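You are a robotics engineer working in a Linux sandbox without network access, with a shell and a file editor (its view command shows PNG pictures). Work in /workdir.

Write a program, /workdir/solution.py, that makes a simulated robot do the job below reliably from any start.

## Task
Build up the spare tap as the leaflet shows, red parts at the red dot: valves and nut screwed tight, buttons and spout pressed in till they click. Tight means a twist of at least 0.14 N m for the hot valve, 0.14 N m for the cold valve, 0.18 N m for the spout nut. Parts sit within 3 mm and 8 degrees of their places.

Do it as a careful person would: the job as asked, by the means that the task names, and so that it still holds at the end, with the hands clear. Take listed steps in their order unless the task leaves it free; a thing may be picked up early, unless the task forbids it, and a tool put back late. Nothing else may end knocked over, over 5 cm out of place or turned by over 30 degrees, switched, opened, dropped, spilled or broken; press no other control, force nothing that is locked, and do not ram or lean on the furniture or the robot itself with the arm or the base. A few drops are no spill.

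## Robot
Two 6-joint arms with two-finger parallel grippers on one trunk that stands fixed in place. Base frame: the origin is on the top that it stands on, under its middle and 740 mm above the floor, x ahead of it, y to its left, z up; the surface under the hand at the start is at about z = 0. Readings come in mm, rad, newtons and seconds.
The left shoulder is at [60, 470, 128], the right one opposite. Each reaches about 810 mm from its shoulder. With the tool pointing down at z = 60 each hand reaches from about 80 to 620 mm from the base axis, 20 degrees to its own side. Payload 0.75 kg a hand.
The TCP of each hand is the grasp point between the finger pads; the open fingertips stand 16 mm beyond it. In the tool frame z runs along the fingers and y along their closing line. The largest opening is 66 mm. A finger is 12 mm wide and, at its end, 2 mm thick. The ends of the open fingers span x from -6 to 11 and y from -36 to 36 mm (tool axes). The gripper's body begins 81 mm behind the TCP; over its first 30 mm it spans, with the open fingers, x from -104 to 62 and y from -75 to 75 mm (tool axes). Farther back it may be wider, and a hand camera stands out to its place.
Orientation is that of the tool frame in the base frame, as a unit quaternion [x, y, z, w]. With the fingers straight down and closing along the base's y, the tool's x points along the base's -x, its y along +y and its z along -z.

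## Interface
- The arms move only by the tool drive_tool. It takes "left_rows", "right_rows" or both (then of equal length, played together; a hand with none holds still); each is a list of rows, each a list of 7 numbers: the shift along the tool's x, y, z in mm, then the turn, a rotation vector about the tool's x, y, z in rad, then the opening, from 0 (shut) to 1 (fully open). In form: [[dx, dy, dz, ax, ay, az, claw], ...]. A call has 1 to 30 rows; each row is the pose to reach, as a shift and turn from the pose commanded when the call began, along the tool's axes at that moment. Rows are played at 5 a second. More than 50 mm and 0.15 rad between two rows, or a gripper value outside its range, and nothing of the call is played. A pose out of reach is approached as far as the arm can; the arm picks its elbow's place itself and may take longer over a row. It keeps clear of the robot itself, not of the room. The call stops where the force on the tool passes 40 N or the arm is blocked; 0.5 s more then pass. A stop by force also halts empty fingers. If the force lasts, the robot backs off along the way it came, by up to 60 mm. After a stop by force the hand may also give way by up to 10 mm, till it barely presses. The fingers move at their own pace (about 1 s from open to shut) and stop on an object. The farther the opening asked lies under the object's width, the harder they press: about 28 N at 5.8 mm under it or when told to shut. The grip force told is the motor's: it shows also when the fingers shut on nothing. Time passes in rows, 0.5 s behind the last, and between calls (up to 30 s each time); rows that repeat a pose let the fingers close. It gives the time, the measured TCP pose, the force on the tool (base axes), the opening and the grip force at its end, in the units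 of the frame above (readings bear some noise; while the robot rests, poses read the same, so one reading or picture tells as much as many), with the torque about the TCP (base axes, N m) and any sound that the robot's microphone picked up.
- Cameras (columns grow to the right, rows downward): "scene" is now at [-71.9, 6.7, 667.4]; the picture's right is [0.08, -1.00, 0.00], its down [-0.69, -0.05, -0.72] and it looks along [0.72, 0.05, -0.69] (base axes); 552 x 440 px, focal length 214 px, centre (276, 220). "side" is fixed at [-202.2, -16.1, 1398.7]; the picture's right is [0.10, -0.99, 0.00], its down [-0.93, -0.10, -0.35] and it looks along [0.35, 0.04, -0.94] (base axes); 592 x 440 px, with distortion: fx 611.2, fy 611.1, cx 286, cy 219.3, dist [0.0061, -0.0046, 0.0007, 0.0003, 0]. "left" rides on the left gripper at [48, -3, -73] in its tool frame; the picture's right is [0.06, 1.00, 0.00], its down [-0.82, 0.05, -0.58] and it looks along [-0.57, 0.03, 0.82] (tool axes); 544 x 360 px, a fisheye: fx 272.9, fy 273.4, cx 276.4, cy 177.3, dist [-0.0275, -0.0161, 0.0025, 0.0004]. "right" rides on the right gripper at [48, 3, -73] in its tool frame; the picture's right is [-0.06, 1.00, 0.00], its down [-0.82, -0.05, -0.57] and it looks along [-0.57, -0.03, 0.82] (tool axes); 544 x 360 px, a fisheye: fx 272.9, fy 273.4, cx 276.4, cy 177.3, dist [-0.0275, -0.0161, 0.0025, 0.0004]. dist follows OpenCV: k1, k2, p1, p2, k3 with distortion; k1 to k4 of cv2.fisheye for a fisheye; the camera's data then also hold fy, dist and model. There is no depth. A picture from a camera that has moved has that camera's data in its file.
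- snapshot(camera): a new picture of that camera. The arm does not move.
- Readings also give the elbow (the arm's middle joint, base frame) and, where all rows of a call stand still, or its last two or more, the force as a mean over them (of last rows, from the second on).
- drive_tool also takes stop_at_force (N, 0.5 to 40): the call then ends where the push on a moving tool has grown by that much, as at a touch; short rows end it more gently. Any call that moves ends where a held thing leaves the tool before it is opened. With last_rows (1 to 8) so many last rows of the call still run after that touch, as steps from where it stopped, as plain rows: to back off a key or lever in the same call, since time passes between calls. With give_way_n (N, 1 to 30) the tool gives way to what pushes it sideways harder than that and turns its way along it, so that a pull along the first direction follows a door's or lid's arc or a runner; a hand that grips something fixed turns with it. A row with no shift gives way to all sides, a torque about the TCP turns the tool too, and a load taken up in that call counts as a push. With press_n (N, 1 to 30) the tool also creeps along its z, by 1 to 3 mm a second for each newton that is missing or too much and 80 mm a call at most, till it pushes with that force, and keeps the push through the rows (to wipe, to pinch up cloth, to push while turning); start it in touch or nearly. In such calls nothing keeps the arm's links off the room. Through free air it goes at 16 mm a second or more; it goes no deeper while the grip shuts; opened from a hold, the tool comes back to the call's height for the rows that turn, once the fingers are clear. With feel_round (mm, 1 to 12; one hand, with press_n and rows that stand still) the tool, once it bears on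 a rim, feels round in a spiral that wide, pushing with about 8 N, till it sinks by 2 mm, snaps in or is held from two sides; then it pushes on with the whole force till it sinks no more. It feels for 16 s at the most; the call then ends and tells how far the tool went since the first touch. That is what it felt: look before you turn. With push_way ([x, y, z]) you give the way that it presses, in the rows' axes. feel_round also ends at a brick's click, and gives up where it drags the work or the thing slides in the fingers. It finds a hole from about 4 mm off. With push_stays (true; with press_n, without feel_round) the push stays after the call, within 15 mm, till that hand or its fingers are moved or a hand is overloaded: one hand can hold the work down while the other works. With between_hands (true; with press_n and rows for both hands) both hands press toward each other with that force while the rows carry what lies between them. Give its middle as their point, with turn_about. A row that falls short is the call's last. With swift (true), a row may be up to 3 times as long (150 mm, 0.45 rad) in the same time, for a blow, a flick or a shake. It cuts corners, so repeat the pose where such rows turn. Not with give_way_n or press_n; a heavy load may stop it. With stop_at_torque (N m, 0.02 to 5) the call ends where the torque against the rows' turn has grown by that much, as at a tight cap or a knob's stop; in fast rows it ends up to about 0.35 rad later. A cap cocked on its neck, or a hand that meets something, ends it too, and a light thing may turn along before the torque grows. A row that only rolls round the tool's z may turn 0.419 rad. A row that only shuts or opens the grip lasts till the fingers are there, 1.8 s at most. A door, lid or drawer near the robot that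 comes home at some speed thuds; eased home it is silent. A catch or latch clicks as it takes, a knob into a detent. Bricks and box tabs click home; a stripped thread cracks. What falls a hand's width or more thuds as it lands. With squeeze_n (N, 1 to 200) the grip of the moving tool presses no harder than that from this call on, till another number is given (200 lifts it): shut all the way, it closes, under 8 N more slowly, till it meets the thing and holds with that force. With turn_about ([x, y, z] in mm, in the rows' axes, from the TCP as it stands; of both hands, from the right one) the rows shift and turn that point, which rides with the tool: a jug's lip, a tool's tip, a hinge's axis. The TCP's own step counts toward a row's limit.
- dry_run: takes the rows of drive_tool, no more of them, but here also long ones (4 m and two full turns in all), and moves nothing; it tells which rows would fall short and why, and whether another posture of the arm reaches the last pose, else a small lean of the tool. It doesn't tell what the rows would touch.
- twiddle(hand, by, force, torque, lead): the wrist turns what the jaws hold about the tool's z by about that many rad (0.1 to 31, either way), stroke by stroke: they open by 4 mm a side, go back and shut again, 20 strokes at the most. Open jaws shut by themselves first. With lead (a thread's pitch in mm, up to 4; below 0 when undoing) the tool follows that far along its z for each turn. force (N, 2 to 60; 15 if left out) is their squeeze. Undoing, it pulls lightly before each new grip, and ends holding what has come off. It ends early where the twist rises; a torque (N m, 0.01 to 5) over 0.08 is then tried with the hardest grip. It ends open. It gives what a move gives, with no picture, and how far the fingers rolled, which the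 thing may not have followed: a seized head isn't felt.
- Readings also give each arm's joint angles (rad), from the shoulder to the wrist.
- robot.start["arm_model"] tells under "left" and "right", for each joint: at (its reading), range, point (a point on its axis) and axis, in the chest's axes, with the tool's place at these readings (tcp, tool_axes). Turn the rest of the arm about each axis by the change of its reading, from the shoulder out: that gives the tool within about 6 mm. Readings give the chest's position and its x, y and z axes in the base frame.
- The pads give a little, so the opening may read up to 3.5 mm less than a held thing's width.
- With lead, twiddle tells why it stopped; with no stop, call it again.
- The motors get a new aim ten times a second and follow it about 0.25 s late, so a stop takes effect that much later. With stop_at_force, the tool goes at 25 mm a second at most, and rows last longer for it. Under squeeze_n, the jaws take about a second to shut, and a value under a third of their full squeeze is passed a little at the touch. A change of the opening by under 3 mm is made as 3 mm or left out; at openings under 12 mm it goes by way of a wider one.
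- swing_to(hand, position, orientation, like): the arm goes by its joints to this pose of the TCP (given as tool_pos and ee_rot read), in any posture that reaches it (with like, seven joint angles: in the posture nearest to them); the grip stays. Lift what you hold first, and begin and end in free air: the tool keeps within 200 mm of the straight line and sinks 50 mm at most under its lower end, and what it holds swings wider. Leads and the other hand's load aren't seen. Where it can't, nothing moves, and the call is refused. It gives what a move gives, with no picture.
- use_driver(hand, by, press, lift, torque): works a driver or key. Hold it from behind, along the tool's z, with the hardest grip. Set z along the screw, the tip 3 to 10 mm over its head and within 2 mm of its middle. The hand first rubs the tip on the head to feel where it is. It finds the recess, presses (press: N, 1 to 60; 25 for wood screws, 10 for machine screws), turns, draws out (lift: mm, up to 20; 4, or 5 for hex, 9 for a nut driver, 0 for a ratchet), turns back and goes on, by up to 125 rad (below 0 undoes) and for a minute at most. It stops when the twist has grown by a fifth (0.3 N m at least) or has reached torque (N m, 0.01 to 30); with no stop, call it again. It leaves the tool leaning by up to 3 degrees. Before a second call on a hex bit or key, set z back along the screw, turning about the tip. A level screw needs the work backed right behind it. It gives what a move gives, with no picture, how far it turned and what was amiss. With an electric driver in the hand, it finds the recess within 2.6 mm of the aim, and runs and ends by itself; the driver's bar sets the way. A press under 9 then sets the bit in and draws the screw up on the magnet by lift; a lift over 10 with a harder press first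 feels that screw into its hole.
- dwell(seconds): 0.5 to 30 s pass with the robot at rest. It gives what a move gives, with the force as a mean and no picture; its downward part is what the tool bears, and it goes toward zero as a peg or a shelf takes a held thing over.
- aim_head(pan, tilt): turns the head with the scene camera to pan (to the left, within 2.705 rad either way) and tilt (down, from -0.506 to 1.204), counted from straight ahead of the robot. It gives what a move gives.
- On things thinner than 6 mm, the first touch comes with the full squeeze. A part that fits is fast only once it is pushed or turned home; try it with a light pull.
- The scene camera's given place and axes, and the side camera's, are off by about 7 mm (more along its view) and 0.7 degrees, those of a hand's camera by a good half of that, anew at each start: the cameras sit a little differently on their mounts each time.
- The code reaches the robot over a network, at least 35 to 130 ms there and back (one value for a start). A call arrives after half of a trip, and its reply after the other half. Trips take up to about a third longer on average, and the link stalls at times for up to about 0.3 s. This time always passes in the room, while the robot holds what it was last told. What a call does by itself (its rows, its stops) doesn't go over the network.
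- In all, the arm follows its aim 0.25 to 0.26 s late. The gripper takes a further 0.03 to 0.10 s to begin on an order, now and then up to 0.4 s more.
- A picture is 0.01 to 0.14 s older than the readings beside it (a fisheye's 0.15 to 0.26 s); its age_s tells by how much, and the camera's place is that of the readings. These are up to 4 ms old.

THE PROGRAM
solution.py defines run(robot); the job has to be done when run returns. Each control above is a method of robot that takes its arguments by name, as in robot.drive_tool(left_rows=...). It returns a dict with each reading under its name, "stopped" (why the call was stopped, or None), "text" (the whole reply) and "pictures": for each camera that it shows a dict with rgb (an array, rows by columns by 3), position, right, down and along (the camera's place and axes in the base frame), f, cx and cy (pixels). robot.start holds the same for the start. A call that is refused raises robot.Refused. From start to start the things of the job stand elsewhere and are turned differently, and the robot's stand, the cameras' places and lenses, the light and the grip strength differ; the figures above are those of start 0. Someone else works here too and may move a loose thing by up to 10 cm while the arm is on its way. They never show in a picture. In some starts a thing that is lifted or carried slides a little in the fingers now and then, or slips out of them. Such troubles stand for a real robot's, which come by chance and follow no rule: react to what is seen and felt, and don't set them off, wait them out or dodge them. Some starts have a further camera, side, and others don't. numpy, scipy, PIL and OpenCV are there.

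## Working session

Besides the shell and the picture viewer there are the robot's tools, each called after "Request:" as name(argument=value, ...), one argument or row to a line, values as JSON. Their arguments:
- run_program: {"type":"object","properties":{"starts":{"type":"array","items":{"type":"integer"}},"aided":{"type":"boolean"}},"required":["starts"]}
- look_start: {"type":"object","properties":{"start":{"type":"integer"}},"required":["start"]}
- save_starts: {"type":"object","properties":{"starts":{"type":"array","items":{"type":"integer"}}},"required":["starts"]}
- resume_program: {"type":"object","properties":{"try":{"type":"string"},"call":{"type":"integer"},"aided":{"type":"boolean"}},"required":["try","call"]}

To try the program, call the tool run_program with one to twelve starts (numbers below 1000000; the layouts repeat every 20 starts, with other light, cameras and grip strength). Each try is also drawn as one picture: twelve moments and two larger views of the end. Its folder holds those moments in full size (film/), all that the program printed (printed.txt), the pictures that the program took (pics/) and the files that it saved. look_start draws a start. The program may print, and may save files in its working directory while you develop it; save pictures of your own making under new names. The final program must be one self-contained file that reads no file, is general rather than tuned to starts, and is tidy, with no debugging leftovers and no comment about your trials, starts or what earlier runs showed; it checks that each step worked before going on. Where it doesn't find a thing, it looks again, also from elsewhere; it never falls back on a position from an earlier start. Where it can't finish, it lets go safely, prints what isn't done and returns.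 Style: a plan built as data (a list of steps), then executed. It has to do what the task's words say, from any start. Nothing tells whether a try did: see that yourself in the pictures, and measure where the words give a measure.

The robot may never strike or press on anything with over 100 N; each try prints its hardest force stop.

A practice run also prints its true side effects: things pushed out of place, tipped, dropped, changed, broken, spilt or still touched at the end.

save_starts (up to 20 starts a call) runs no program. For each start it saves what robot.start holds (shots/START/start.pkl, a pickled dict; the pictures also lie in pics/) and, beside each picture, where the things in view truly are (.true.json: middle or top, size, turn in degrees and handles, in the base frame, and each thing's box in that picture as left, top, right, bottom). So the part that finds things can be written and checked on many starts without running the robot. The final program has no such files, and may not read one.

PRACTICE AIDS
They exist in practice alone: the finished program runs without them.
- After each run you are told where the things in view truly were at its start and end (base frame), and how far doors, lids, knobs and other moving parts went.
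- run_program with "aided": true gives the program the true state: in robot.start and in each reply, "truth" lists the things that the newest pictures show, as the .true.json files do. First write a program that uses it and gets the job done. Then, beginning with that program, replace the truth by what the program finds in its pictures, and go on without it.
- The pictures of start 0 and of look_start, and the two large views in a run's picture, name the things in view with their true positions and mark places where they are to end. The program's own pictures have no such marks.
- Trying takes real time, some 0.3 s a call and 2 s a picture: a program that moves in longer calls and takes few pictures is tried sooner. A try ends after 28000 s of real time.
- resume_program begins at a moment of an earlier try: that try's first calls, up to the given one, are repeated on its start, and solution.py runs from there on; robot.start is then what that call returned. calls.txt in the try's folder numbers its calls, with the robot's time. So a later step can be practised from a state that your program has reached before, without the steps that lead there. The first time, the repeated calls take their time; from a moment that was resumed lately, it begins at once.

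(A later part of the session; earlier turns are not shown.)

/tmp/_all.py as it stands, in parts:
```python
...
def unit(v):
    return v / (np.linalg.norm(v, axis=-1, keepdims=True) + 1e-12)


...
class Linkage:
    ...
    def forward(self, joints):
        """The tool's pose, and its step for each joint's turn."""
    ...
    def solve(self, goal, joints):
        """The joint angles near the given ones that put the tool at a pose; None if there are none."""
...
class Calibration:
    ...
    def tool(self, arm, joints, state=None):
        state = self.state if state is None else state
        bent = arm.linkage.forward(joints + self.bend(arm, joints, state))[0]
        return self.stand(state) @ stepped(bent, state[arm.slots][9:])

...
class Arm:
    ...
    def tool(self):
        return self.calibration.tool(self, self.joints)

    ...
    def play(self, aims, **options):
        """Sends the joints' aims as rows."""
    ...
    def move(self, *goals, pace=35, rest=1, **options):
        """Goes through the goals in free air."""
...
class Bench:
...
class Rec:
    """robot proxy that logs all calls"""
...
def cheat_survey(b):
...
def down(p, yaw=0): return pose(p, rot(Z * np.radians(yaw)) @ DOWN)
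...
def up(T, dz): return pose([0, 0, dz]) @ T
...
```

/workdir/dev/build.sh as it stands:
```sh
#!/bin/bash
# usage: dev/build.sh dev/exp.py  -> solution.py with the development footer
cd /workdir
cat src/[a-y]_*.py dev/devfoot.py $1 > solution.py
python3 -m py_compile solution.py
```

```bash
cd /workdir && cut -c1-200 runs/008_start0/printed.txt | sed 's/  */ /g'; head -c 3000 runs/008_start0/printed.txt | sed -n 2p
```

```text
start t 4.5 aim [ 0.0 0.0 0.0 0.0 0.0 0.0] q [ -0.6 -3.6 2.8 1.0 5.0 -4.0] raw [ -0.5 -3.1 2.3 0.0 4.2 -3.2] F [ -1.8 4.1 -1.4]
{'stopped': None, 'text': "t: 4.5\nleft_tool_pos: [325.7, 53.4, 172.6]\nleft_ee_rot: [0.002, 1.0, 0.001, -0.002]\nleft_ft_force: [-1.8, 4.1, -1.4]\nleft_ft_torque: [0.08, 0.02, 0.01]\nleft_grip_width:
dwell t 5.6 aim [ 0.0 0.0 0.0 0.0 0.0 0.0] q [ -0.6 -3.6 2.8 1.0 5.0 -4.0] raw [ -0.5 -3.1 2.3 0.0 4.2 -3.2] F [ -2.8 4.6 -1.4]
dwell t 6.7 aim [ 0.0 0.0 0.0 0.0 0.0 0.0] q [ -0.6 -3.6 2.8 1.0 5.0 -4.0] raw [ -0.5 -3.1 2.3 0.0 4.2 -3.2] F [ -2.6 3.8 -1.1]
dwell t 7.7 aim [ 0.0 0.0 0.0 0.0 0.0 0.0] q [ -0.6 -3.6 2.8 1.0 5.0 -4.0] raw [ -0.5 -3.1 2.3 0.0 4.2 -3.2] F [ -2.3 3.8 -0.9]
still t 8.5 aim [ 0.0 0.0 0.0 0.0 0.0 0.0] q [ -0.6 -3.6 2.8 1.0 5.0 -4.0] raw [ -0.5 -3.1 2.3 0.0 4.2 -3.2] F [ -2.3 3.6 -0.9]
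still t 9.3 aim [ 0.0 0.0 0.0 0.0 0.0 0.0] q [ -0.7 -3.4 2.4 1.0 5.2 -4.2] raw [ -0.5 -3.1 2.3 0.0 4.2 -3.2] F [ -2.9 4.4 -1.4]
still t 10.1 aim [ 0.0 0.0 0.0 0.0 0.0 0.0] q [ -0.7 -3.4 2.4 1.0 5.2 -4.2] raw [ -0.5 -3.1 2.3 0.0 4.2 -3.2] F [ -2.3 4.1 -1.2]
still t 10.9 aim [ 0.0 0.0 0.0 0.0 0.0 0.0] q [ -0.7 -3.4 2.4 1.0 5.2 -4.2] raw [ -0.5 -3.1 2.3 0.0 4.2 -3.2] F [ -2.4 4.6 -0.6]
j0 40 t 11.6 aim [ 40.0 0.0 0.0 0.0 0.0 0.0] q [ 41.9 -3.9 2.9 -1.6 -5.9 6.4] raw [ 41.5 -3.1 2.3 0.0 -6.8 3.8] F [ -1.3 2.8 -0.4]
dwell t 12.7 aim [ 40.0 0.0 0.0 0.0 0.0 0.0] q [ 41.6 -1.0 -0.2 -0.9 -2.9 4.1] raw [ 41.5 -2.1 1.3 0.0 -4.8 3.8] F [ -1.3 4.1 -1.8]
dwell t 14.3 aim [ 40.0 0.0 0.0 0.0 0.0 0.0] q [ 41.6 -1.0 -0.2 -0.9 -2.9 4.1] raw [ 41.5 -2.1 1.3 0.0 -4.8 3.8] F [ -1.8 3.3 -1.0]
j0 0 t 15.1 aim [ 40.0 0.0 0.0 0.0 0.0 0.0] q [ 41.6 -1.0 -0.2 -0.9 -2.9 4.1] raw [ 41.5 -2.1 1.3 0.0 -4.8 3.8] F [ -3.2 4.3 -1.7]
j0 3 t 15.9 aim [ 43.0 0.0 0.0 0.0 0.0 0.0] q [ 41.6 -1.5 0.0 -0.9 -2.6 4.1] raw [ 41.5 -2.1 1.3 0.0 -4.8 3.8] F [ -1.6 3.0 -1.4]
j0 3 t 16.6 aim [ 46.0 0.0 0.0 0.0 0.0 0.0] q [ 42.5 -1.7 0.2 -0.9 -2.7 3.0] raw [ 42.5 -2.1 1.3 0.0 -4.8 2.8] F [ -1.7 3.3 -1.5]
j0 3 t 17.4 aim [ 49.0 0.0 0.0 0.0 0.0 0.0] q [ 46.3 -2.4 2.1 -0.9 -3.8 2.8] raw [ 46.5 -2.1 1.3 0.0 -4.8 2.8] F [ -1.6 2.6 -0.7]
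j0 -3 t 18.2 aim [ 46.0 0.0 0.0 0.0 0.0 0.0] q [ 46.3 -2.4 2.1 -0.9 -3.8 2.8] raw [ 46.5 -2.1 1.3 0.0 -4.8 2.8] F [ -0.2 2.2 -1.1]
j0 -3 t 19.0 aim [ 43.0 0.0 0.0 0.0 0.0 0.0] q [ 46.4 -2.0 1.4 -0.9 -3.6 -1.1] raw [ 46.5 -2.1 1.3 0.0 -4.8 -1.2] F [ -1.0 1.2 -1.1]
j0 -3 t 19.8 aim [ 40.0 0.0 0.0 0.0 0.0 0.0] q [ 44.1 -2.7 2.6 -0.9 -4.0 0.6] raw [ 44.5 -2.1 1.3 0.0 -2.8 0.8] F [ -0.3 0.9 0.7]
j0 -3 t 20.6 aim [ 37.0 0.0 0.0 0.0 0.0 0.0] q [ 40.6 -1.8 1.2 -0.9 -3.5 1.1] raw [ 41.5 -2.1 1.3 0.0 -2.8 0.8] F [ 1.3 -1.4 0.9]
j0 -3 t 21.4 aim [ 34.0 0.0 0.0 0.0 0.0 0.0] q [ 36.5 -1.6 0.5 -0.9 -3.0 1.0] raw [ 35.5 -2.1 1.3 0.0 -2.8 0.8] F [ 1.8 -1.4 2.0]
j0 -40 t 22.1 aim [ -6.0 0.0 0.0 0.0 0.0 0.0] q [ -5.2 -0.8 -0.8 -0.8 -2.5 1.3] raw [ -5.5 -0.1 -0.7 0.0 -2.8 0.8] F [ -0.4 0.0 0.1]
dwell t 23.2 aim [ -6.0 0.0 0.0 0.0 0.0 0.0] q [ -5.2 -0.8 -0.8 -0.8 -2.5 1.3] raw [ -5.5 -0.1 -0.7 0.0 -2.8 0.8] F [ 0.2 0.8 -0.4]
dwell t 24.8 aim [ -6.0 0.0 0.0 0.0 0.0 0.0] q [ -5.2 -0.8 -0.8 -0.8 -2.5 1.3] raw [ -5.5 -0.1 -0.7 0.0 -2.8 0.8] F [ -0.5 0.5 0.7]
j0 0 t 25.6 aim [ -6.0 0.0 0.0 0.0 0.0 0.0] q [ -5.2 -0.8 -0.8 -0.8 -2.5 1.3] raw [ -5.5 -0.1 -0.7 0.0 -2.8 0.8] F [ -0.5 -0.2 -0.2]
j1 40 t 26.4 aim [ -6.0 40.0 0.0 0.0 0.0 0.0] q [ -5.2 30.3 -1.2 -0.3 -4.4 -0.8] raw [ -4.5 31.9 -0.7 -2.0 -4.8 0.8] F [ 0.0 0.0 1.1]
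dwell t 27.4 aim [ -6.0 40.0 0.0 0.0 0.0 0.0] q [ -5.2 30.3 -1.2 -0.3 -4.4 -0.8] raw [ -4.5 31.9 -0.7 -2.0 -4.8 0.8] F [ 0.4 -0.7 0.5]
dwell t 29.0 aim [ -6.0 40.0 0.0 0.0 0.0 0.0] q [ -5.2 30.3 -1.2 -0.3 -4.4 -0.8] raw [ -4.5 31.9 -0.7 -2.0 -4.8 0.8] F [ 1.0 -0.6 0.9]
j1 0 t 29.8 aim [ -6.0 40.0 0.0 0.0 0.0 0.0] q [ -5.2 30.3 -1.2 -0.3 -4.4 -0.8] raw [ -4.5 31.9 -0.7 -2.0 -4.8 0.8] F [ -1.0 -0.4 1.5]
j1 3 t 30.6 aim [ -6.0 43.0 0.0 0.0 0.0 0.0] q [ -5.4 32.2 -0.5 -0.3 -6.9 -0.9] raw [ -4.5 32.9 -0.7 -2.0 -6.8 0.8] F [ 0.8 -0.2 1.4]
j1 3 t 31.4 aim [ -6.0 46.0 0.0 0.0 0.0 0.0] q [ -5.0 45.2 -2.8 -1.1 -1.6 1.5] raw [ -4.5 45.9 -0.7 -2.0 -2.8 0.8] F [ -2.2 2.7 -1.5]
j1 3 t 32.1 aim [ -6.0 49.0 0.0 0.0 0.0 0.0] q [ -5.0 45.2 -2.8 -1.1 -1.6 1.5] raw [ -4.5 45.9 -0.7 -2.0 -2.8 0.8] F [ -0.4 0.8 0.2]
j1 -3 t 32.9 aim [ -6.0 46.0 0.0 0.0 0.0 0.0] q [ -5.0 45.2 -2.8 -1.1 -1.6 1.5] raw [ -4.5 45.9 -0.7 -2.0 -2.8 0.8] F [ -2.0 1.7 -0.2]
j1 -3 t 33.7 aim [ -6.0 43.0 0.0 0.0 0.0 0.0] q [ -5.0 45.2 -2.8 -1.1 -1.6 1.5] raw [ -4.5 45.9 -0.7 -2.0 -2.8 0.8] F [ -1.2 1.8 -0.1]
j1 -3 t 34.5 aim [ -6.0 40.0 0.0 0.0 0.0 0.0] q [ -5.2 44.5 -1.4 -1.6 2.2 -0.7] raw [ -4.5 45.9 -0.7 -2.0 2.2 0.8] F [ -1.3 2.9 -2.7]
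j1 -3 t 35.3 aim [ -6.0 37.0 0.0 0.0 0.0 0.0] q [ -5.5 44.3 -1.2 -1.7 2.2 -1.0] raw [ -4.5 45.9 -0.7 -2.0 0.2 0.8] F [ -0.7 -0.2 -0.9]
j1 -3 t 36.1 aim [ -6.0 34.0 0.0 0.0 0.0 0.0] q [ -5.5 44.3 -1.2 -1.7 2.2 -1.0] raw [ -4.5 45.9 -0.7 -2.0 0.2 0.8] F [ -1.2 1.2 -1.0]
j1 -40 t 36.9 aim [ -6.0 -6.0 0.0 0.0 0.0 0.0] q [ -5.3 20.6 -2.0 -1.5 0.6 -0.8] raw [ -5.5 20.9 -0.7 -2.0 -0.8 0.8] F [ 1.1 -0.7 -1.4]
dwell t 37.9 aim [ -6.0 -6.0 0.0 0.0 0.0 0.0] q [ -5.4 20.3 -1.4 -1.5 0.3 -0.9] raw [ -5.5 20.9 -0.7 -2.0 -0.8 0.8] F [ 0.1 -0.7 -1.3]
dwell t 39.5 aim [ -6.0 -6.0 0.0 0.0 0.0 0.0] q [ -5.4 20.3 -1.4 -1.5 0.3 -0.9] raw [ -5.5 20.9 -0.7 -2.0 -0.8 0.8] F [ 1.0 -0.7 -1.6]
j1 0 t 40.3 aim [ -6.0 -6.0 0.0 0.0 0.0 0.0] q [ -5.4 20.3 -1.4 -1.5 0.3 -0.9] raw [ -5.5 20.9 -0.7 -2.0 -0.8 0.8] F [ 0.1 0.1 -0.9]
j2 40 t 41.1 aim [ -6.0 -6.0 40.0 0.0 0.0 0.0] q [ -5.0 13.7 34.1 -3.3 -3.6 -0.6] raw [ -5.5 13.9 34.3 -2.0 -2.8 0.8] F [ 4.0 -4.5 2.1]
dwell t 42.1 aim [ -6.0 -6.0 40.0 0.0 0.0 0.0] q [ -4.6 12.2 39.4 -4.4 -5.6 -0.1] raw [ -5.5 11.9 39.3 -2.0 -4.8 0.8] F [ 2.6 -4.6 0.6]
dwell t 43.7 aim [ -6.0 -6.0 40.0 0.0 0.0 0.0] q [ -4.6 12.2 39.4 -4.4 -5.6 -0.1] raw [ -5.5 11.9 39.3 -2.0 -4.8 0.8] F [ 3.3 -4.5 1.2]
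j2 0 t 44.5 aim [ -6.0 -6.0 40.0 0.0 0.0 0.0] q [ -4.6 12.2 39.4 -4.4 -5.6 -0.1] raw [ -5.5 11.9 39.3 -2.0 -4.8 0.8] F [ 2.5 -5.2 0.5]
j2 3 t 45.3 aim [ -6.0 -6.0 43.0 0.0 0.0 0.0] q [ -4.6 11.2 40.9 -4.4 -6.3 -0.2] raw [ -5.5 11.9 39.3 -4.0 -4.8 0.8] F [ 2.0 -3.1 1.2]
j2 3 t 46.1 aim [ -6.0 -6.0 46.0 0.0 0.0 0.0] q [ -4.9 12.7 40.0 -3.8 -4.0 -0.4] raw [ -5.5 11.9 39.3 -4.0 -4.8 0.8] F [ 3.2 -4.1 0.8]
j2 3 t 46.9 aim [ -6.0 -6.0 49.0 0.0 0.0 0.0] q [ -5.6 13.3 47.2 -2.6 -6.2 0.9] raw [ -5.5 11.9 48.3 -4.0 -7.8 0.8] F [ 2.8 -4.3 0.7]
j2 -3 t 47.6 aim [ -6.0 -6.0 46.0 0.0 0.0 0.0] q [ -4.9 12.3 48.0 -4.2 -7.2 1.6] raw [ -5.5 11.9 48.3 -4.0 -7.8 0.8] F [ 2.3 -4.8 0.6]
j2 -3 t 48.4 aim [ -6.0 -6.0 43.0 0.0 0.0 0.0] q [ -5.0 13.5 46.2 -3.6 -3.8 1.5] raw [ -5.5 11.9 48.3 -4.0 -6.8 0.8] F [ 0.3 0.1 -1.5]
j2 -3 t 49.2 aim [ -6.0 -6.0 40.0 0.0 0.0 0.0] q [ -4.9 13.7 41.2 -3.6 1.0 1.6] raw [ -5.5 11.9 43.3 -4.0 -0.8 0.8] F [ -0.6 0.5 -1.7]
j2 -3 t 50.0 aim [ -6.0 -6.0 37.0 0.0 0.0 0.0] q [ -4.7 13.3 37.2 -3.6 5.4 1.7] raw [ -5.5 11.9 37.3 -4.0 4.2 0.8] F [ 0.1 1.7 -1.8]
j2 -3 t 50.8 aim [ -6.0 -6.0 34.0 0.0 0.0 0.0] q [ -5.0 13.7 36.1 -0.9 5.5 -0.6] raw [ -5.5 11.9 37.3 0.0 4.2 0.8] F [ -0.1 -0.3 -1.0]
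j2 -40 t 51.6 aim [ -6.0 -6.0 -6.0 0.0 0.0 0.0] q [ -4.7 13.1 6.5 -3.2 -1.5 1.8] raw [ -5.5 11.9 8.3 -2.0 -2.8 0.8] F [ 0.4 -0.1 -1.3]
dwell t 52.6 aim [ -6.0 -6.0 -6.0 0.0 0.0 0.0] q [ -5.0 12.0 8.3 -2.1 -3.9 1.5] raw [ -5.5 11.9 8.3 -2.0 -2.8 0.8] F [ 0.3 -1.5 -1.4]
dwell t 54.2 aim [ -6.0 -6.0 -6.0 0.0 0.0 0.0] q [ -5.0 12.0 8.3 -2.1 -3.9 1.5] raw [ -5.5 11.9 8.3 -2.0 -2.8 0.8] F [ -1.0 -1.1 -1.5]
j2 0 t 55.0 aim [ -6.0 -6.0 -6.0 0.0 0.0 0.0] q [ -5.0 12.0 8.3 -2.1 -3.9 1.5] raw [ -5.5 11.9 8.3 -2.0 -2.8 0.8] F [ -0.2 -0.2 -0.9]
j3 40 t 55.9 aim [ -6.0 -6.0 -6.0 40.0 0.0 0.0] q [ -5.0 11.3 -6.5 34.9 2.1 0.5] raw [ -5.5 11.9 -7.7 35.0 2.2 0.8] F [ 0.3 -1.0 -0.3]
dwell t 57.0 aim [ -6.0 -6.0 -6.0 40.0 0.0 0.0] q [ -4.7 9.9 -4.1 36.0 -0.6 0.7] raw [ -5.5 11.9 -7.7 36.0 2.2 0.8] F [ 0.5 -3.0 0.8]
dwell t 58.5 aim [ -6.0 -6.0 -6.0 40.0 0.0 0.0] q [ -4.7 9.9 -4.1 36.0 -0.6 0.7] raw [ -5.5 11.9 -7.7 36.0 0.2 0.8] F [ 2.1 -1.4 0.3]
j3 0 t 59.3 aim [ -6.0 -6.0 -6.0 40.0 0.0 0.0] q [ -4.7 9.9 -4.1 36.0 -0.6 0.7] raw [ -5.5 11.9 -7.7 36.0 0.2 0.8] F [ 2.4 -2.6 0.0]
j3 3 t 60.1 aim [ -6.0 -6.0 -6.0 43.0 0.0 0.0] q [ -4.7 9.9 -4.1 36.0 -0.6 0.7] raw [ -5.5 11.9 -7.7 36.0 0.2 0.8] F [ 1.6 -1.4 0.0]
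j3 3 t 60.9 aim [ -6.0 -6.0 -6.0 46.0 0.0 0.0] q [ -4.7 9.9 -4.1 36.0 -0.6 0.7] raw [ -5.5 11.9 -7.7 36.0 0.2 0.8] F [ 0.8 -1.3 -0.4]
j3 3 t 61.7 aim [ -6.0 -6.0 -6.0 49.0 0.0 0.0] q [ -5.2 12.2 -7.5 47.6 1.0 0.6] raw [ -5.5 11.9 -7.7 47.0 0.2 0.8] F [ 1.9 -2.5 0.0]
j3 -3 t 62.5 aim [ -6.0 -6.0 -6.0 46.0 0.0 0.0] q [ -6.0 12.7 -8.2 46.0 0.0 -0.3] raw [ -5.5 11.9 -7.7 45.0 0.2 0.8] F [ 2.0 -2.0 -0.2]
j3 -3 t 63.2 aim [ -6.0 -6.0 -6.0 43.0 0.0 0.0] q [ -5.7 12.3 -7.1 44.3 -1.7 -0.0] raw [ -5.5 11.9 -7.7 43.0 -0.8 0.8] F [ 2.3 -3.6 0.9]
j3 -3 t 64.0 aim [ -6.0 -6.0 -6.0 40.0 0.0 0.0] q [ -5.7 12.3 -7.5 44.3 -1.3 -0.0] raw [ -5.5 11.9 -7.7 43.0 -0.8 0.8] F [ 2.4 -3.0 0.6]
j3 -3 t 64.8 aim [ -6.0 -6.0 -6.0 37.0 0.0 0.0] q [ -5.6 12.7 -7.8 44.3 -1.3 -1.9] raw [ -5.5 11.9 -7.7 43.0 -0.8 -1.2] F [ 2.0 -4.5 0.0]
j3 -3 t 65.6 aim [ -6.0 -6.0 -6.0 34.0 0.0 0.0] q [ -4.2 11.7 -7.2 34.3 -0.4 1.2] raw [ -5.5 11.9 -7.7 36.0 -0.8 -1.2] F [ 0.4 0.3 0.0]
j3 -40 t 66.4 aim [ -6.0 -6.0 -6.0 -6.0 0.0 0.0] q [ -4.8 13.1 -8.9 -0.1 1.7 -2.3] raw [ -5.5 11.9 -7.7 1.0 -0.8 -3.2] F [ 0.8 -1.5 -0.2]
dwell t 67.5 aim [ -6.0 -6.0 -6.0 -6.0 0.0 0.0] q [ -5.1 13.0 -8.7 -0.1 1.6 -2.5] raw [ -5.5 11.9 -7.7 0.0 -0.8 -3.2] F [ 0.6 -0.5 -0.7]
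dwell t 69.0 aim [ -6.0 -6.0 -6.0 -6.0 0.0 0.0] q [ -5.2 13.2 -9.1 -0.1 1.7 -2.7] raw [ -5.5 11.9 -7.7 0.0 -0.8 -3.2] F [ 0.6 -1.3 -0.9]
j3 0 t 69.8 aim [ -6.0 -6.0 -6.0 -6.0 0.0 0.0] q [ -5.2 13.2 -9.1 -0.1 1.7 -2.7] raw [ -5.5 11.9 -7.7 0.0 -0.8 -3.2] F [ 0.5 -0.2 -0.8]
j4 40 t 70.6 aim [ -6.0 -6.0 -6.0 -6.0 40.0 0.0] q [ -5.5 11.4 -6.2 -3.9 36.2 0.9] raw [ -5.5 11.9 -7.7 -5.0 37.2 2.8] F [ 0.5 -0.7 -0.9]
dwell t 71.7 aim [ -6.0 -6.0 -6.0 -6.0 40.0 0.0] q [ -5.6 13.0 -9.1 -4.4 41.9 0.8] raw [ -5.5 11.9 -7.7 -5.0 39.2 0.8] F [ 0.1 -0.6 -0.6]
dwell t 73.3 aim [ -6.0 -6.0 -6.0 -6.0 40.0 0.0] q [ -5.6 13.0 -9.1 -4.4 41.9 0.8] raw [ -5.5 11.9 -7.7 -5.0 39.2 0.8] F [ 1.0 0.1 -0.5]
j4 0 t 74.0 aim [ -6.0 -6.0 -6.0 -6.0 40.0 0.0] q [ -5.6 13.0 -9.1 -4.4 41.9 0.8] raw [ -5.5 11.9 -7.7 -5.0 39.2 0.8] F [ -0.1 -0.8 -1.4]
j4 3 t 74.8 aim [ -6.0 -6.0 -6.0 -6.0 43.0 0.0] q [ -5.6 13.0 -9.1 -4.4 41.9 0.8] raw [ -5.5 11.9 -7.7 -5.0 39.2 0.8] F [ -0.8 -0.8 -0.8]
j4 3 t 75.6 aim [ -6.0 -6.0 -6.0 -6.0 46.0 0.0] q [ -5.5 13.0 -9.1 -4.4 41.9 -1.2] raw [ -5.5 11.9 -7.7 -5.0 39.2 0.8] F [ 2.4 -2.8 0.0]
j4 3 t 76.4 aim [ -6.0 -6.0 -6.0 -6.0 49.0 0.0] q [ -5.0 12.3 -8.1 -6.6 45.1 -0.8] raw [ -5.5 11.9 -7.7 -5.0 44.2 0.8] F [ 1.9 -2.4 -0.1]
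j4 -3 t 77.2 aim [ -6.0 -6.0 -6.0 -6.0 46.0 0.0] q [ -5.0 12.3 -8.1 -6.6 45.1 -0.8] raw [ -5.5 11.9 -7.7 -5.0 44.2 0.8] F [ 0.3 -0.8 -0.2]
j4 -3 t 78.0 aim [ -6.0 -6.0 -6.0 -6.0 43.0 0.0] q [ -5.2 12.6 -9.1 -6.0 48.6 -0.9] raw [ -5.5 11.9 -7.7 -5.0 46.2 0.8] F [ -0.8 1.6 -1.6]
j4 -3 t 78.8 aim [ -6.0 -6.0 -6.0 -6.0 40.0 0.0] q [ -6.0 13.2 -10.1 -7.7 47.9 0.2] raw [ -5.5 11.9 -7.7 -9.0 44.2 0.8] F [ 0.2 -0.5 -0.5]
j4 -3 t 79.5 aim [ -6.0 -6.0 -6.0 -6.0 37.0 0.0] q [ -5.0 12.3 -7.9 -6.1 40.4 -0.7] raw [ -5.5 11.9 -7.7 -5.0 39.2 0.8] F [ 1.2 -2.8 0.3]
j4 -3 t 80.3 aim [ -6.0 -6.0 -6.0 -6.0 34.0 0.0] q [ -4.9 12.7 -8.9 -6.1 41.0 -0.6] raw [ -5.5 11.9 -7.7 -5.0 39.2 0.8] F [ -0.2 1.0 -1.8]
j4 -40 t 81.1 aim [ -6.0 -6.0 -6.0 -6.0 -6.0 0.0] q [ -5.6 11.2 -8.1 -7.3 2.9 -1.3] raw [ -5.5 11.9 -9.7 -7.0 2.2 0.8] F [ 1.3 -1.3 -0.6]
dwell t 82.2 aim [ -6.0 -6.0 -6.0 -6.0 -6.0 0.0] q [ -4.9 11.2 -8.1 -9.0 1.8 -0.6] raw [ -5.5 11.9 -9.7 -7.0 2.2 0.8] F [ 0.3 -0.9 -1.0]
dwell t 83.8 aim [ -6.0 -6.0 -6.0 -6.0 -6.0 0.0] q [ -4.9 11.2 -8.1 -9.0 1.8 -0.6] raw [ -5.5 11.9 -9.7 -7.0 2.2 0.8] F [ 1.1 -0.7 -0.8]
j4 0 t 84.5 aim [ -6.0 -6.0 -6.0 -6.0 -6.0 0.0] q [ -4.9 11.2 -8.1 -9.0 1.8 -0.6] raw [ -5.5 11.9 -9.7 -7.0 2.2 0.8] F [ 0.4 -0.8 0.3]
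j5 40 t 85.3 aim [ -6.0 -6.0 -6.0 -6.0 -6.0 40.0] q [ -5.0 12.5 -10.3 -6.8 -0.6 35.3] raw [ -5.5 11.9 -9.7 -5.0 -2.8 35.8] F [ 0.1 -1.2 -0.6]
dwell t 86.4 aim [ -6.0 -6.0 -6.0 -6.0 -6.0 40.0] q [ -5.1 13.2 -11.4 -9.5 0.5 41.2] raw [ -5.5 11.9 -9.7 -9.0 -2.8 40.8] F [ -0.1 -0.2 -1.4]
dwell t 88.0 aim [ -6.0 -6.0 -6.0 -6.0 -6.0 40.0] q [ -5.1 13.2 -11.7 -9.5 0.8 41.2] raw [ -5.5 11.9 -9.7 -9.0 -2.8 40.8] F [ 0.4 0.5 -1.1]
j5 0 t 88.8 aim [ -6.0 -6.0 -6.0 -6.0 -6.0 40.0] q [ -5.1 13.2 -11.7 -9.5 0.8 41.2] raw [ -5.5 11.9 -9.7 -9.0 -2.8 40.8] F [ 0.1 0.2 -0.3]
j5 3 t 89.5 aim [ -6.0 -6.0 -6.0 -6.0 -6.0 43.0] q [ -5.1 13.2 -11.7 -9.5 0.8 41.2] raw [ -5.5 11.9 -9.7 -9.0 -2.8 40.8] F [ 1.0 -0.4 -0.9]
j5 3 t 90.3 aim [ -6.0 -6.0 -6.0 -6.0 -6.0 46.0] q [ -5.7 12.0 -10.4 -8.5 -1.0 46.6] raw [ -5.5 11.9 -9.7 -9.0 -2.8 47.8] F [ 1.6 -1.5 -0.5]
j5 3 t 91.1 aim [ -6.0 -6.0 -6.0 -6.0 -6.0 49.0] q [ -5.7 12.0 -10.4 -8.5 -1.0 46.6] raw [ -5.5 11.9 -9.7 -9.0 -2.8 47.8] F [ 1.8 -2.3 0.5]
j5 -3 t 91.9 aim [ -6.0 -6.0 -6.0 -6.0 -6.0 46.0] q [ -5.7 12.0 -10.4 -8.5 -1.0 46.6] raw [ -5.5 11.9 -9.7 -9.0 -2.8 47.8] F [ 2.3 -2.0 0.3]
j5 -3 t 92.7 aim [ -6.0 -6.0 -6.0 -6.0 -6.0 43.0] q [ -5.7 12.0 -10.4 -8.5 -1.0 46.6] raw [ -5.5 11.9 -9.7 -9.0 -2.8 47.8] F [ 1.0 -2.0 0.2]
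j5 -3 t 93.5 aim [ -6.0 -6.0 -6.0 -6.0 -6.0 40.0] q [ -5.0 11.1 -8.8 -10.2 -2.7 41.3] raw [ -5.5 11.9 -9.7 -9.0 -2.8 42.8] F [ 2.0 -2.1 0.4]
j5 -3 t 94.3 aim [ -6.0 -6.0 -6.0 -6.0 -6.0 37.0] q [ -5.0 11.1 -8.8 -10.2 -2.7 41.3] raw [ -5.5 11.9 -9.7 -9.0 -2.8 42.8] F [ 0.8 -2.9 0.0]
j5 -3 t 95.0 aim [ -6.0 -6.0 -6.0 -6.0 -6.0 34.0] q [ -5.0 11.1 -8.8 -10.2 -2.7 41.3] raw [ -5.5 11.9 -9.7 -9.0 -2.8 42.8] F [ 1.8 -2.9 0.2]
j5 -40 t 95.8 aim [ -6.0 -6.0 -6.0 -6.0 -6.0 -6.0] q [ -5.0 10.9 -8.6 -10.2 -3.0 -2.7] raw [ -5.5 11.9 -9.7 -9.0 -2.8 -3.2] F [ 1.1 -2.4 0.9]
dwell t 96.9 aim [ -6.0 -6.0 -6.0 -6.0 -6.0 -6.0] q [ -5.0 10.9 -8.6 -10.2 -3.0 -2.7] raw [ -5.5 11.9 -9.7 -9.0 -2.8 -3.2] F [ 1.3 -2.6 -0.5]
dwell t 98.5 aim [ -6.0 -6.0 -6.0 -6.0 -6.0 -6.0] q [ -5.0 10.9 -8.6 -10.2 -3.0 -2.7] raw [ -5.5 11.9 -9.7 -9.0 -2.8 -3.2] F [ 1.4 -2.3 0.0]
j5 0 t 99.3 aim [ -6.0 -6.0 -6.0 -6.0 -6.0 -6.0] q [ -5.0 10.9 -8.9 -10.2 -2.6 -2.7] raw [ -5.5 11.9 -9.7 -9.0 -2.8 -3.2] F [ 1.5 -2.3 0.3]
{'stopped': None, 'text': "t: 4.5\nleft_tool_pos: [325.7, 53.4, 172.6]\nleft_ee_rot: [0.002, 1.0, 0.001, -0.002]\nleft_ft_force: [-1.8, 4.1, -1.4]\nleft_ft_torque: [0.08, 0.02, 0.01]\nleft_grip_width: 29.9\nleft_gripper_force: 0.1\nleft_joint angles: [1.002, 0.496, 0.0, 1.045, 0.002, 1.604, 0.998]\nleft_elbow: [165.1, 306.1, 364.0]\nright_tool_pos: [182.4, -321.3, 245.1]\nright_ee_rot: [0.0, 1.0, 0.004, 0.001]\nright_ft_force: [1.1, 2.4, 1.6]\nright_ft_torque: [0.11, -0.03, 0.02]\nright_grip_width: 66.0\nright_gripper_force: 0.1\nright_joint angles: [0.88, -0.553, 0.0, 2.023, 0.003, 1.667, 0.88]\nright_elbow: [-7.9, -552.0, 414.9]\nleft joints allow a turn about the tool's z of: [4.014, -1.92]\nchest position: [0.0, 0.0, 127.8]\nchest axes: [[1.0, 0.0, 0.0], [0.0, 1.0, 0.0], [0.0, 0.0, 1.0]]\nhead pan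, tilt: [0.075, 0.761]", 't': 4.5, 'left_tool_pos': [325.7, 53.4, 172.6], 'left_ee_rot': [0.002, 1.0, 0.001, -0.002], 'left_ft_force': [-1.8, 4.1, -1.4], 'left_ft_torque': [0.08, 0.02, 0.01], 'left_grip_width': 29.9, 'left_gripper_force': 0.1, 'left_joint angles': [1.002, 0.496, 0.0, 1.045, 0.002, 1.604, 0.998], 'left_elbow': [165.1, 306.1, 364.0], 'right_tool_pos': [182.4, -321.3, 245.1], 'right_ee_rot': [0.0, 1.0, 0.004, 0.001], 'right_ft_force': [1.1, 2.4, 1.6], 'right_ft_torque': [0.11, -0.03, 0.02], 'right_grip_width': 66.0, 'right_gripper_force': 0.1, 'right_joint angles': [0.88, -0.553, 0.0, 2.023, 0.003, 1.667, 0.88], 'right_elbow': [-7.9, -552.0, 414.9], "left joints allow a turn about the tool's z of": [4.014, -1.92], 'chest position': [0.0, 0.0, 127.8], 'chest axes': [[1.0, 0.0, 0.0], [0.0, 1.0, 0.0], [0.0, 0.0, 1.0]], 'head pan, tilt': [0.075, 0.761], 'truth': [{'name': 'valve jumper', 'centre': [223.0, 140.0, 42.0], 'size': [18.0, 18.0, 35.0], 'yaw': -90.0, 'tilt': 0, 'foot_top_z': [24.0, 59.0]}, {'name': 'fibre washer', 'centre': [223.0, 80.0, 35.0], 'size': [29.0, 29.0, 2.0], 'yaw': -90.0, 'tilt': 0, 'foot_top_z': [34.0, 37.0]}, {'name': 'valve shroud', 'centre': [368.0, 145.0, 41.0], 'size': [38.0, 38.0, 34.0], 'yaw': -90.0, 'tilt': 0, 'foot_top_z': [24.0, 58.0]}, {'name': 'cross head', 'centre': [338.0, 240.0, 33.0], 'size': [59.0, 59.0, 18.0], 'yaw': -110.0, 'tilt': 0, 'foot_top_z': [24.0, 42.0]}, {'name': 'valve jumper', 'centre': [223.0, -180.0, 42.0], 'size': [18.0, 18.0, 35.0], 'yaw': -90.0, 'tilt': 0, 'foot_top_z': [24.0, 59.0]}, {'name': 'fibre washer', 'centre': [223.0, -120.0, 35.0], 'size': [29.0, 29.0, 2.0], 'yaw': -90.0, 'tilt': 0, 'foot_top_z': [34.0, 37.0]}, {'name': 'valve shroud', 'centre': [368.0, -185.0, 41.0], 'size': [38.0, 38.0, 34.0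], 'yaw': -90.0, 'tilt': 0, 'foot_top_z': [24.0, 58.0]}, {'name': 'cross head', 'centre': [338.0, -280.0, 33.0], 'size': [59.0, 59.0, 18.0], 'yaw': -70.0, 'tilt': 0, 'foot_top_z': [24.0, 42.0]}, {'
```

```bash
cd /workdir && cat > dev/x3.py <<'EOF'
def experiment(robot):
    b = Bench(Rec(robot)); cheat_survey(b)
    L, R = b.arms['left'], b.arms['right']
    a = L
    np.set_printoptions(precision=1,formatter={'float':lambda v:'%6.1f'%v})
    R.move(down([-130, -300, 220]))
    a.opening = 30
    rng = np.random.default_rng(1)
    def err(g):
        e = a.tool()[:3,3]-g[:3,3]; t = unit(a.linkage.forward(a.joints)[1][:3,0]); r = np.cross(t, Z)
        return np.array([e@t, e@r, e[2]])
    for trial in range(15):
        g = down(np.array([14, 75, 150]) + rng.normal(size=3)*[30,30,0])
        a.move(up(g, 40), up(g, 0))
        mode = trial % 3
        print('trial', trial, 'mode', mode, err(g))
        bias = None
        for k in range(8):
            J = a.linkage.forward(a.joints)[1]
            e = g[:3,3]-a.tool()[:3,3]
            dq = np.zeros(6); dq[[0,4]] = np.linalg.solve(J[:2][:, [0,4]], e[:2])
            if mode == 0:
                a.play([a.aim + dq]*2)
            elif mode == 1:
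                ru = np.array([0.016,0,0,0,0.03,0])
                if bias is None:
                    bias = 1; aim = a.aim.copy(); aim[[0,4]] = (a.joints+dq)[[0,4]]
                else: aim = a.aim + dq*(1 if k==1 else 0.7)
                a.play([aim-ru, aim-ru, aim-ru/2, aim, aim])
            else:
                aim = a.aim.copy()
                for j, z in ((0,0.002),(4,0.003)):
                    if abs(dq[j]*np.linalg.norm(J[:2,j]))>0.3:
                        s = np.sign(dq[j]); lag = s*(aim[j]-a.joints[j])
                        aim[j] = a.joints[j] + s*max(z+abs(dq[j]), lag+0.7*abs(dq[j]))
                a.play([aim]*2)
            print('   ', err(g), 'lag', 1000*(a.aim-a.joints))
        q0 = a.joints.copy()
        for k in range(4):
            a.play([a.aim + np.array([0,0.01,0,0,0,0])]*2)
            q = q0.copy(); q[1] = a.joints[1]
            print('   down', err(g), 'off arc', err(a.calibration.tool(a, q)), 'lag', 1000*(a.aim-a.joints))
EOF
dev/build.sh dev/x3.py
```

```text
(no output)
```

Request:
run_program(
  starts=[0],
  aided=true,
)

```text
start 0: the program crashed; ended at 154 s after 131 calls; force stops 0; side effects: none; picture: runs/009_start0/film.png
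truly, at the start (base frame, mm): valve jumper middle [223.0, 140.0, 42.0], turned -90.0 degrees; fibre washer middle [223.0, 80.0, 35.0], turned -90.0 degrees; valve shroud middle [368.0, 145.0, 41.0], turned -90.0 degrees; cross head middle [338.0, 240.0, 33.0], turned -110.0 degrees; valve jumper middle [223.0, -180.0, 42.0], turned -90.0 degrees; fibre washer middle [223.0, -120.0, 35.0], turned -90.0 degrees; valve shroud middle [368.0, -185.0, 41.0], turned -90.0 degrees; cross head middle [338.0, -280.0, 33.0], turned -70.0 degrees; spout seal middle [223.0, 15.0, 36.0], turned -90.0 degrees; hot valve middle [298.0, 155.0, 60.0], turned -90.0 degrees; index button middle [253.0, 225.0, 30.0], turned -90.0 degrees; cold valve middle [298.0, -195.0, 60.0], turned -90.0 degrees; index button middle [253.0, -265.0, 30.0], turned -90.0 degrees; spout nut middle [223.0, -55.0, 33.0], turned -90.0 degrees; swan neck spout middle [425.0, -205.0, 117.0], turned 180.0 degrees; mixer body middle [350.0, -20.0, 56.0], turned -90.0 degrees
truly, at the end (base frame, mm): valve jumper middle [223.0, 140.0, 42.0], turned -90.0 degrees; fibre washer middle [223.0, 80.0, 35.0], turned -90.0 degrees; valve shroud middle [368.0, 145.0, 41.0], turned -90.0 degrees; cross head middle [338.0, 240.0, 33.0], turned -110.0 degrees; valve jumper middle [223.0, -180.0, 42.0], turned -90.0 degrees; fibre washer middle [223.0, -120.0, 35.0], turned -90.0 degrees; valve shroud middle [368.0, -185.0, 41.0], turned -90.0 degrees; cross head middle [338.0, -280.0, 33.0], turned -70.0 degrees; spout seal middle [223.0, 15.0, 36.0], turned -90.0 degrees; hot valve middle [298.0, 155.0, 60.0], turned -90.0 degrees; index button middle [253.0, 225.0, 30.0], turned -90.0 degrees; cold valve middle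 [298.0, -195.0, 60.0], turned -90.0 degrees; index button middle [253.0, -265.0, 30.0], turned -90.0 degrees; spout nut middle [223.0, -55.0, 33.0], turned -90.0 degrees; swan neck spout middle [425.0, -205.0, 117.0], turned 180.0 degrees; mixer body middle [350.0, -20.0, 56.0], turned -90.0 degrees
   0.3    0.7   -5.0] lag [   1.8  -11.9   -5.1    3.0    5.7   -6.0]
    [   0.6   -1.9   -4.5] lag [  -3.4  -10.4   -6.1    3.5    7.9   -4.8]
    [   0.6   -1.1   -4.9] lag [  -3.8   -8.7  -10.3    2.4   14.6   -2.4]
    [   0.6    0.6   -4.8] lag [  -5.0   -8.3  -10.6    3.4   10.2   -2.7]
    [   0.5   -2.1   -5.0] lag [  -5.3   -9.2   -9.7    2.8    6.5   -2.3]
   down [   0.1   -2.5   -5.0] off arc [  -0.4   -0.5   -1.2] lag [  -4.7    3.2  -13.9    3.2   12.7   -1.7]
   down [   0.0   -2.4   -4.9] off arc [  -0.4   -0.3   -0.5] lag [  -4.9   11.9  -11.2    4.0    9.6   -5.8]
   down [  -0.5   -2.2   -7.8] off arc [  -0.9    0.1   -0.4] lag [  -4.3   16.0  -10.9    5.0    6.9   -5.2]
   down [  -0.7   -2.6  -12.8] off arc [  -1.2    0.1   -0.6] lag [  -3.5   16.7  -11.8    4.2    8.2   -2.4]
trial 9 mode 0 [  -1.0    2.3   -1.0]
    [  -0.6   -0.4   -1.5] lag [   1.1    2.1  -11.2    0.6    8.2   -4.1]
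    [  -0.6   -0.4   -1.5] lag [   2.5    2.1  -11.2    0.6   10.2   -4.1]
    [   0.1   -0.4   -1.2] lag [   3.0    1.2   -8.7   -1.1    9.7   -2.8]
    [   0.1   -0.4   -1.2] lag [   3.3    2.6  -10.9   -2.2   14.4   -0.4]
    [   0.1   -0.4   -1.2] lag [   3.1    2.6  -10.9   -2.2   16.5   -0.4]
    [   0.0    1.9   -1.3] lag [   2.5    1.2   -9.0   -0.9    4.8   -2.9]
    [   0.1    1.5   -1.3] lag [   2.8    0.8   -8.3   -1.9   -3.2   -2.5]
    [  -0.1   -1.8   -1.3] lag [   2.6    1.3   -9.3   -0.9    7.1   -4.5]
   down [  -0.0   -1.2   -1.2] off arc [   0.1    0.6   -0.5] lag [   2.0   12.5  -10.8    0.1    5.8    0.9]
   down [   0.2   -2.3   -2.4] off arc [   0.3   -0.3    0.4] lag [   1.6   18.2   -8.0    0.2    7.2    0.5]
   down [   0.5   -1.5   -7.9] off arc [   0.6    0.9   -0.5] lag [   1.8   18.6  -10.8   -2.0    4.2    0.7]
   down [   0.4   -2.1  -11.0] off arc [   0.5    0.5   -0.4] lag [   1.8   22.2  -10.7   -1.5    6.1   -1.3]
Traceback (most recent call last):
  File "solution.py", line 893, in run
    try: experiment(robot)
         ~~~~~~~~~~^^^^^^^
  File "solution.py", line 950, in experiment
    a.move(up(g, 40), up(g, 0))
    ~~~~~~^^^^^^^^^^^^^^^^^^^^^
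  File "solution.py", line 700, in move
    raise Setback(f"the {self.side} arm can't reach that far")
<run_path>.Setback: the left arm can't reach that far
```

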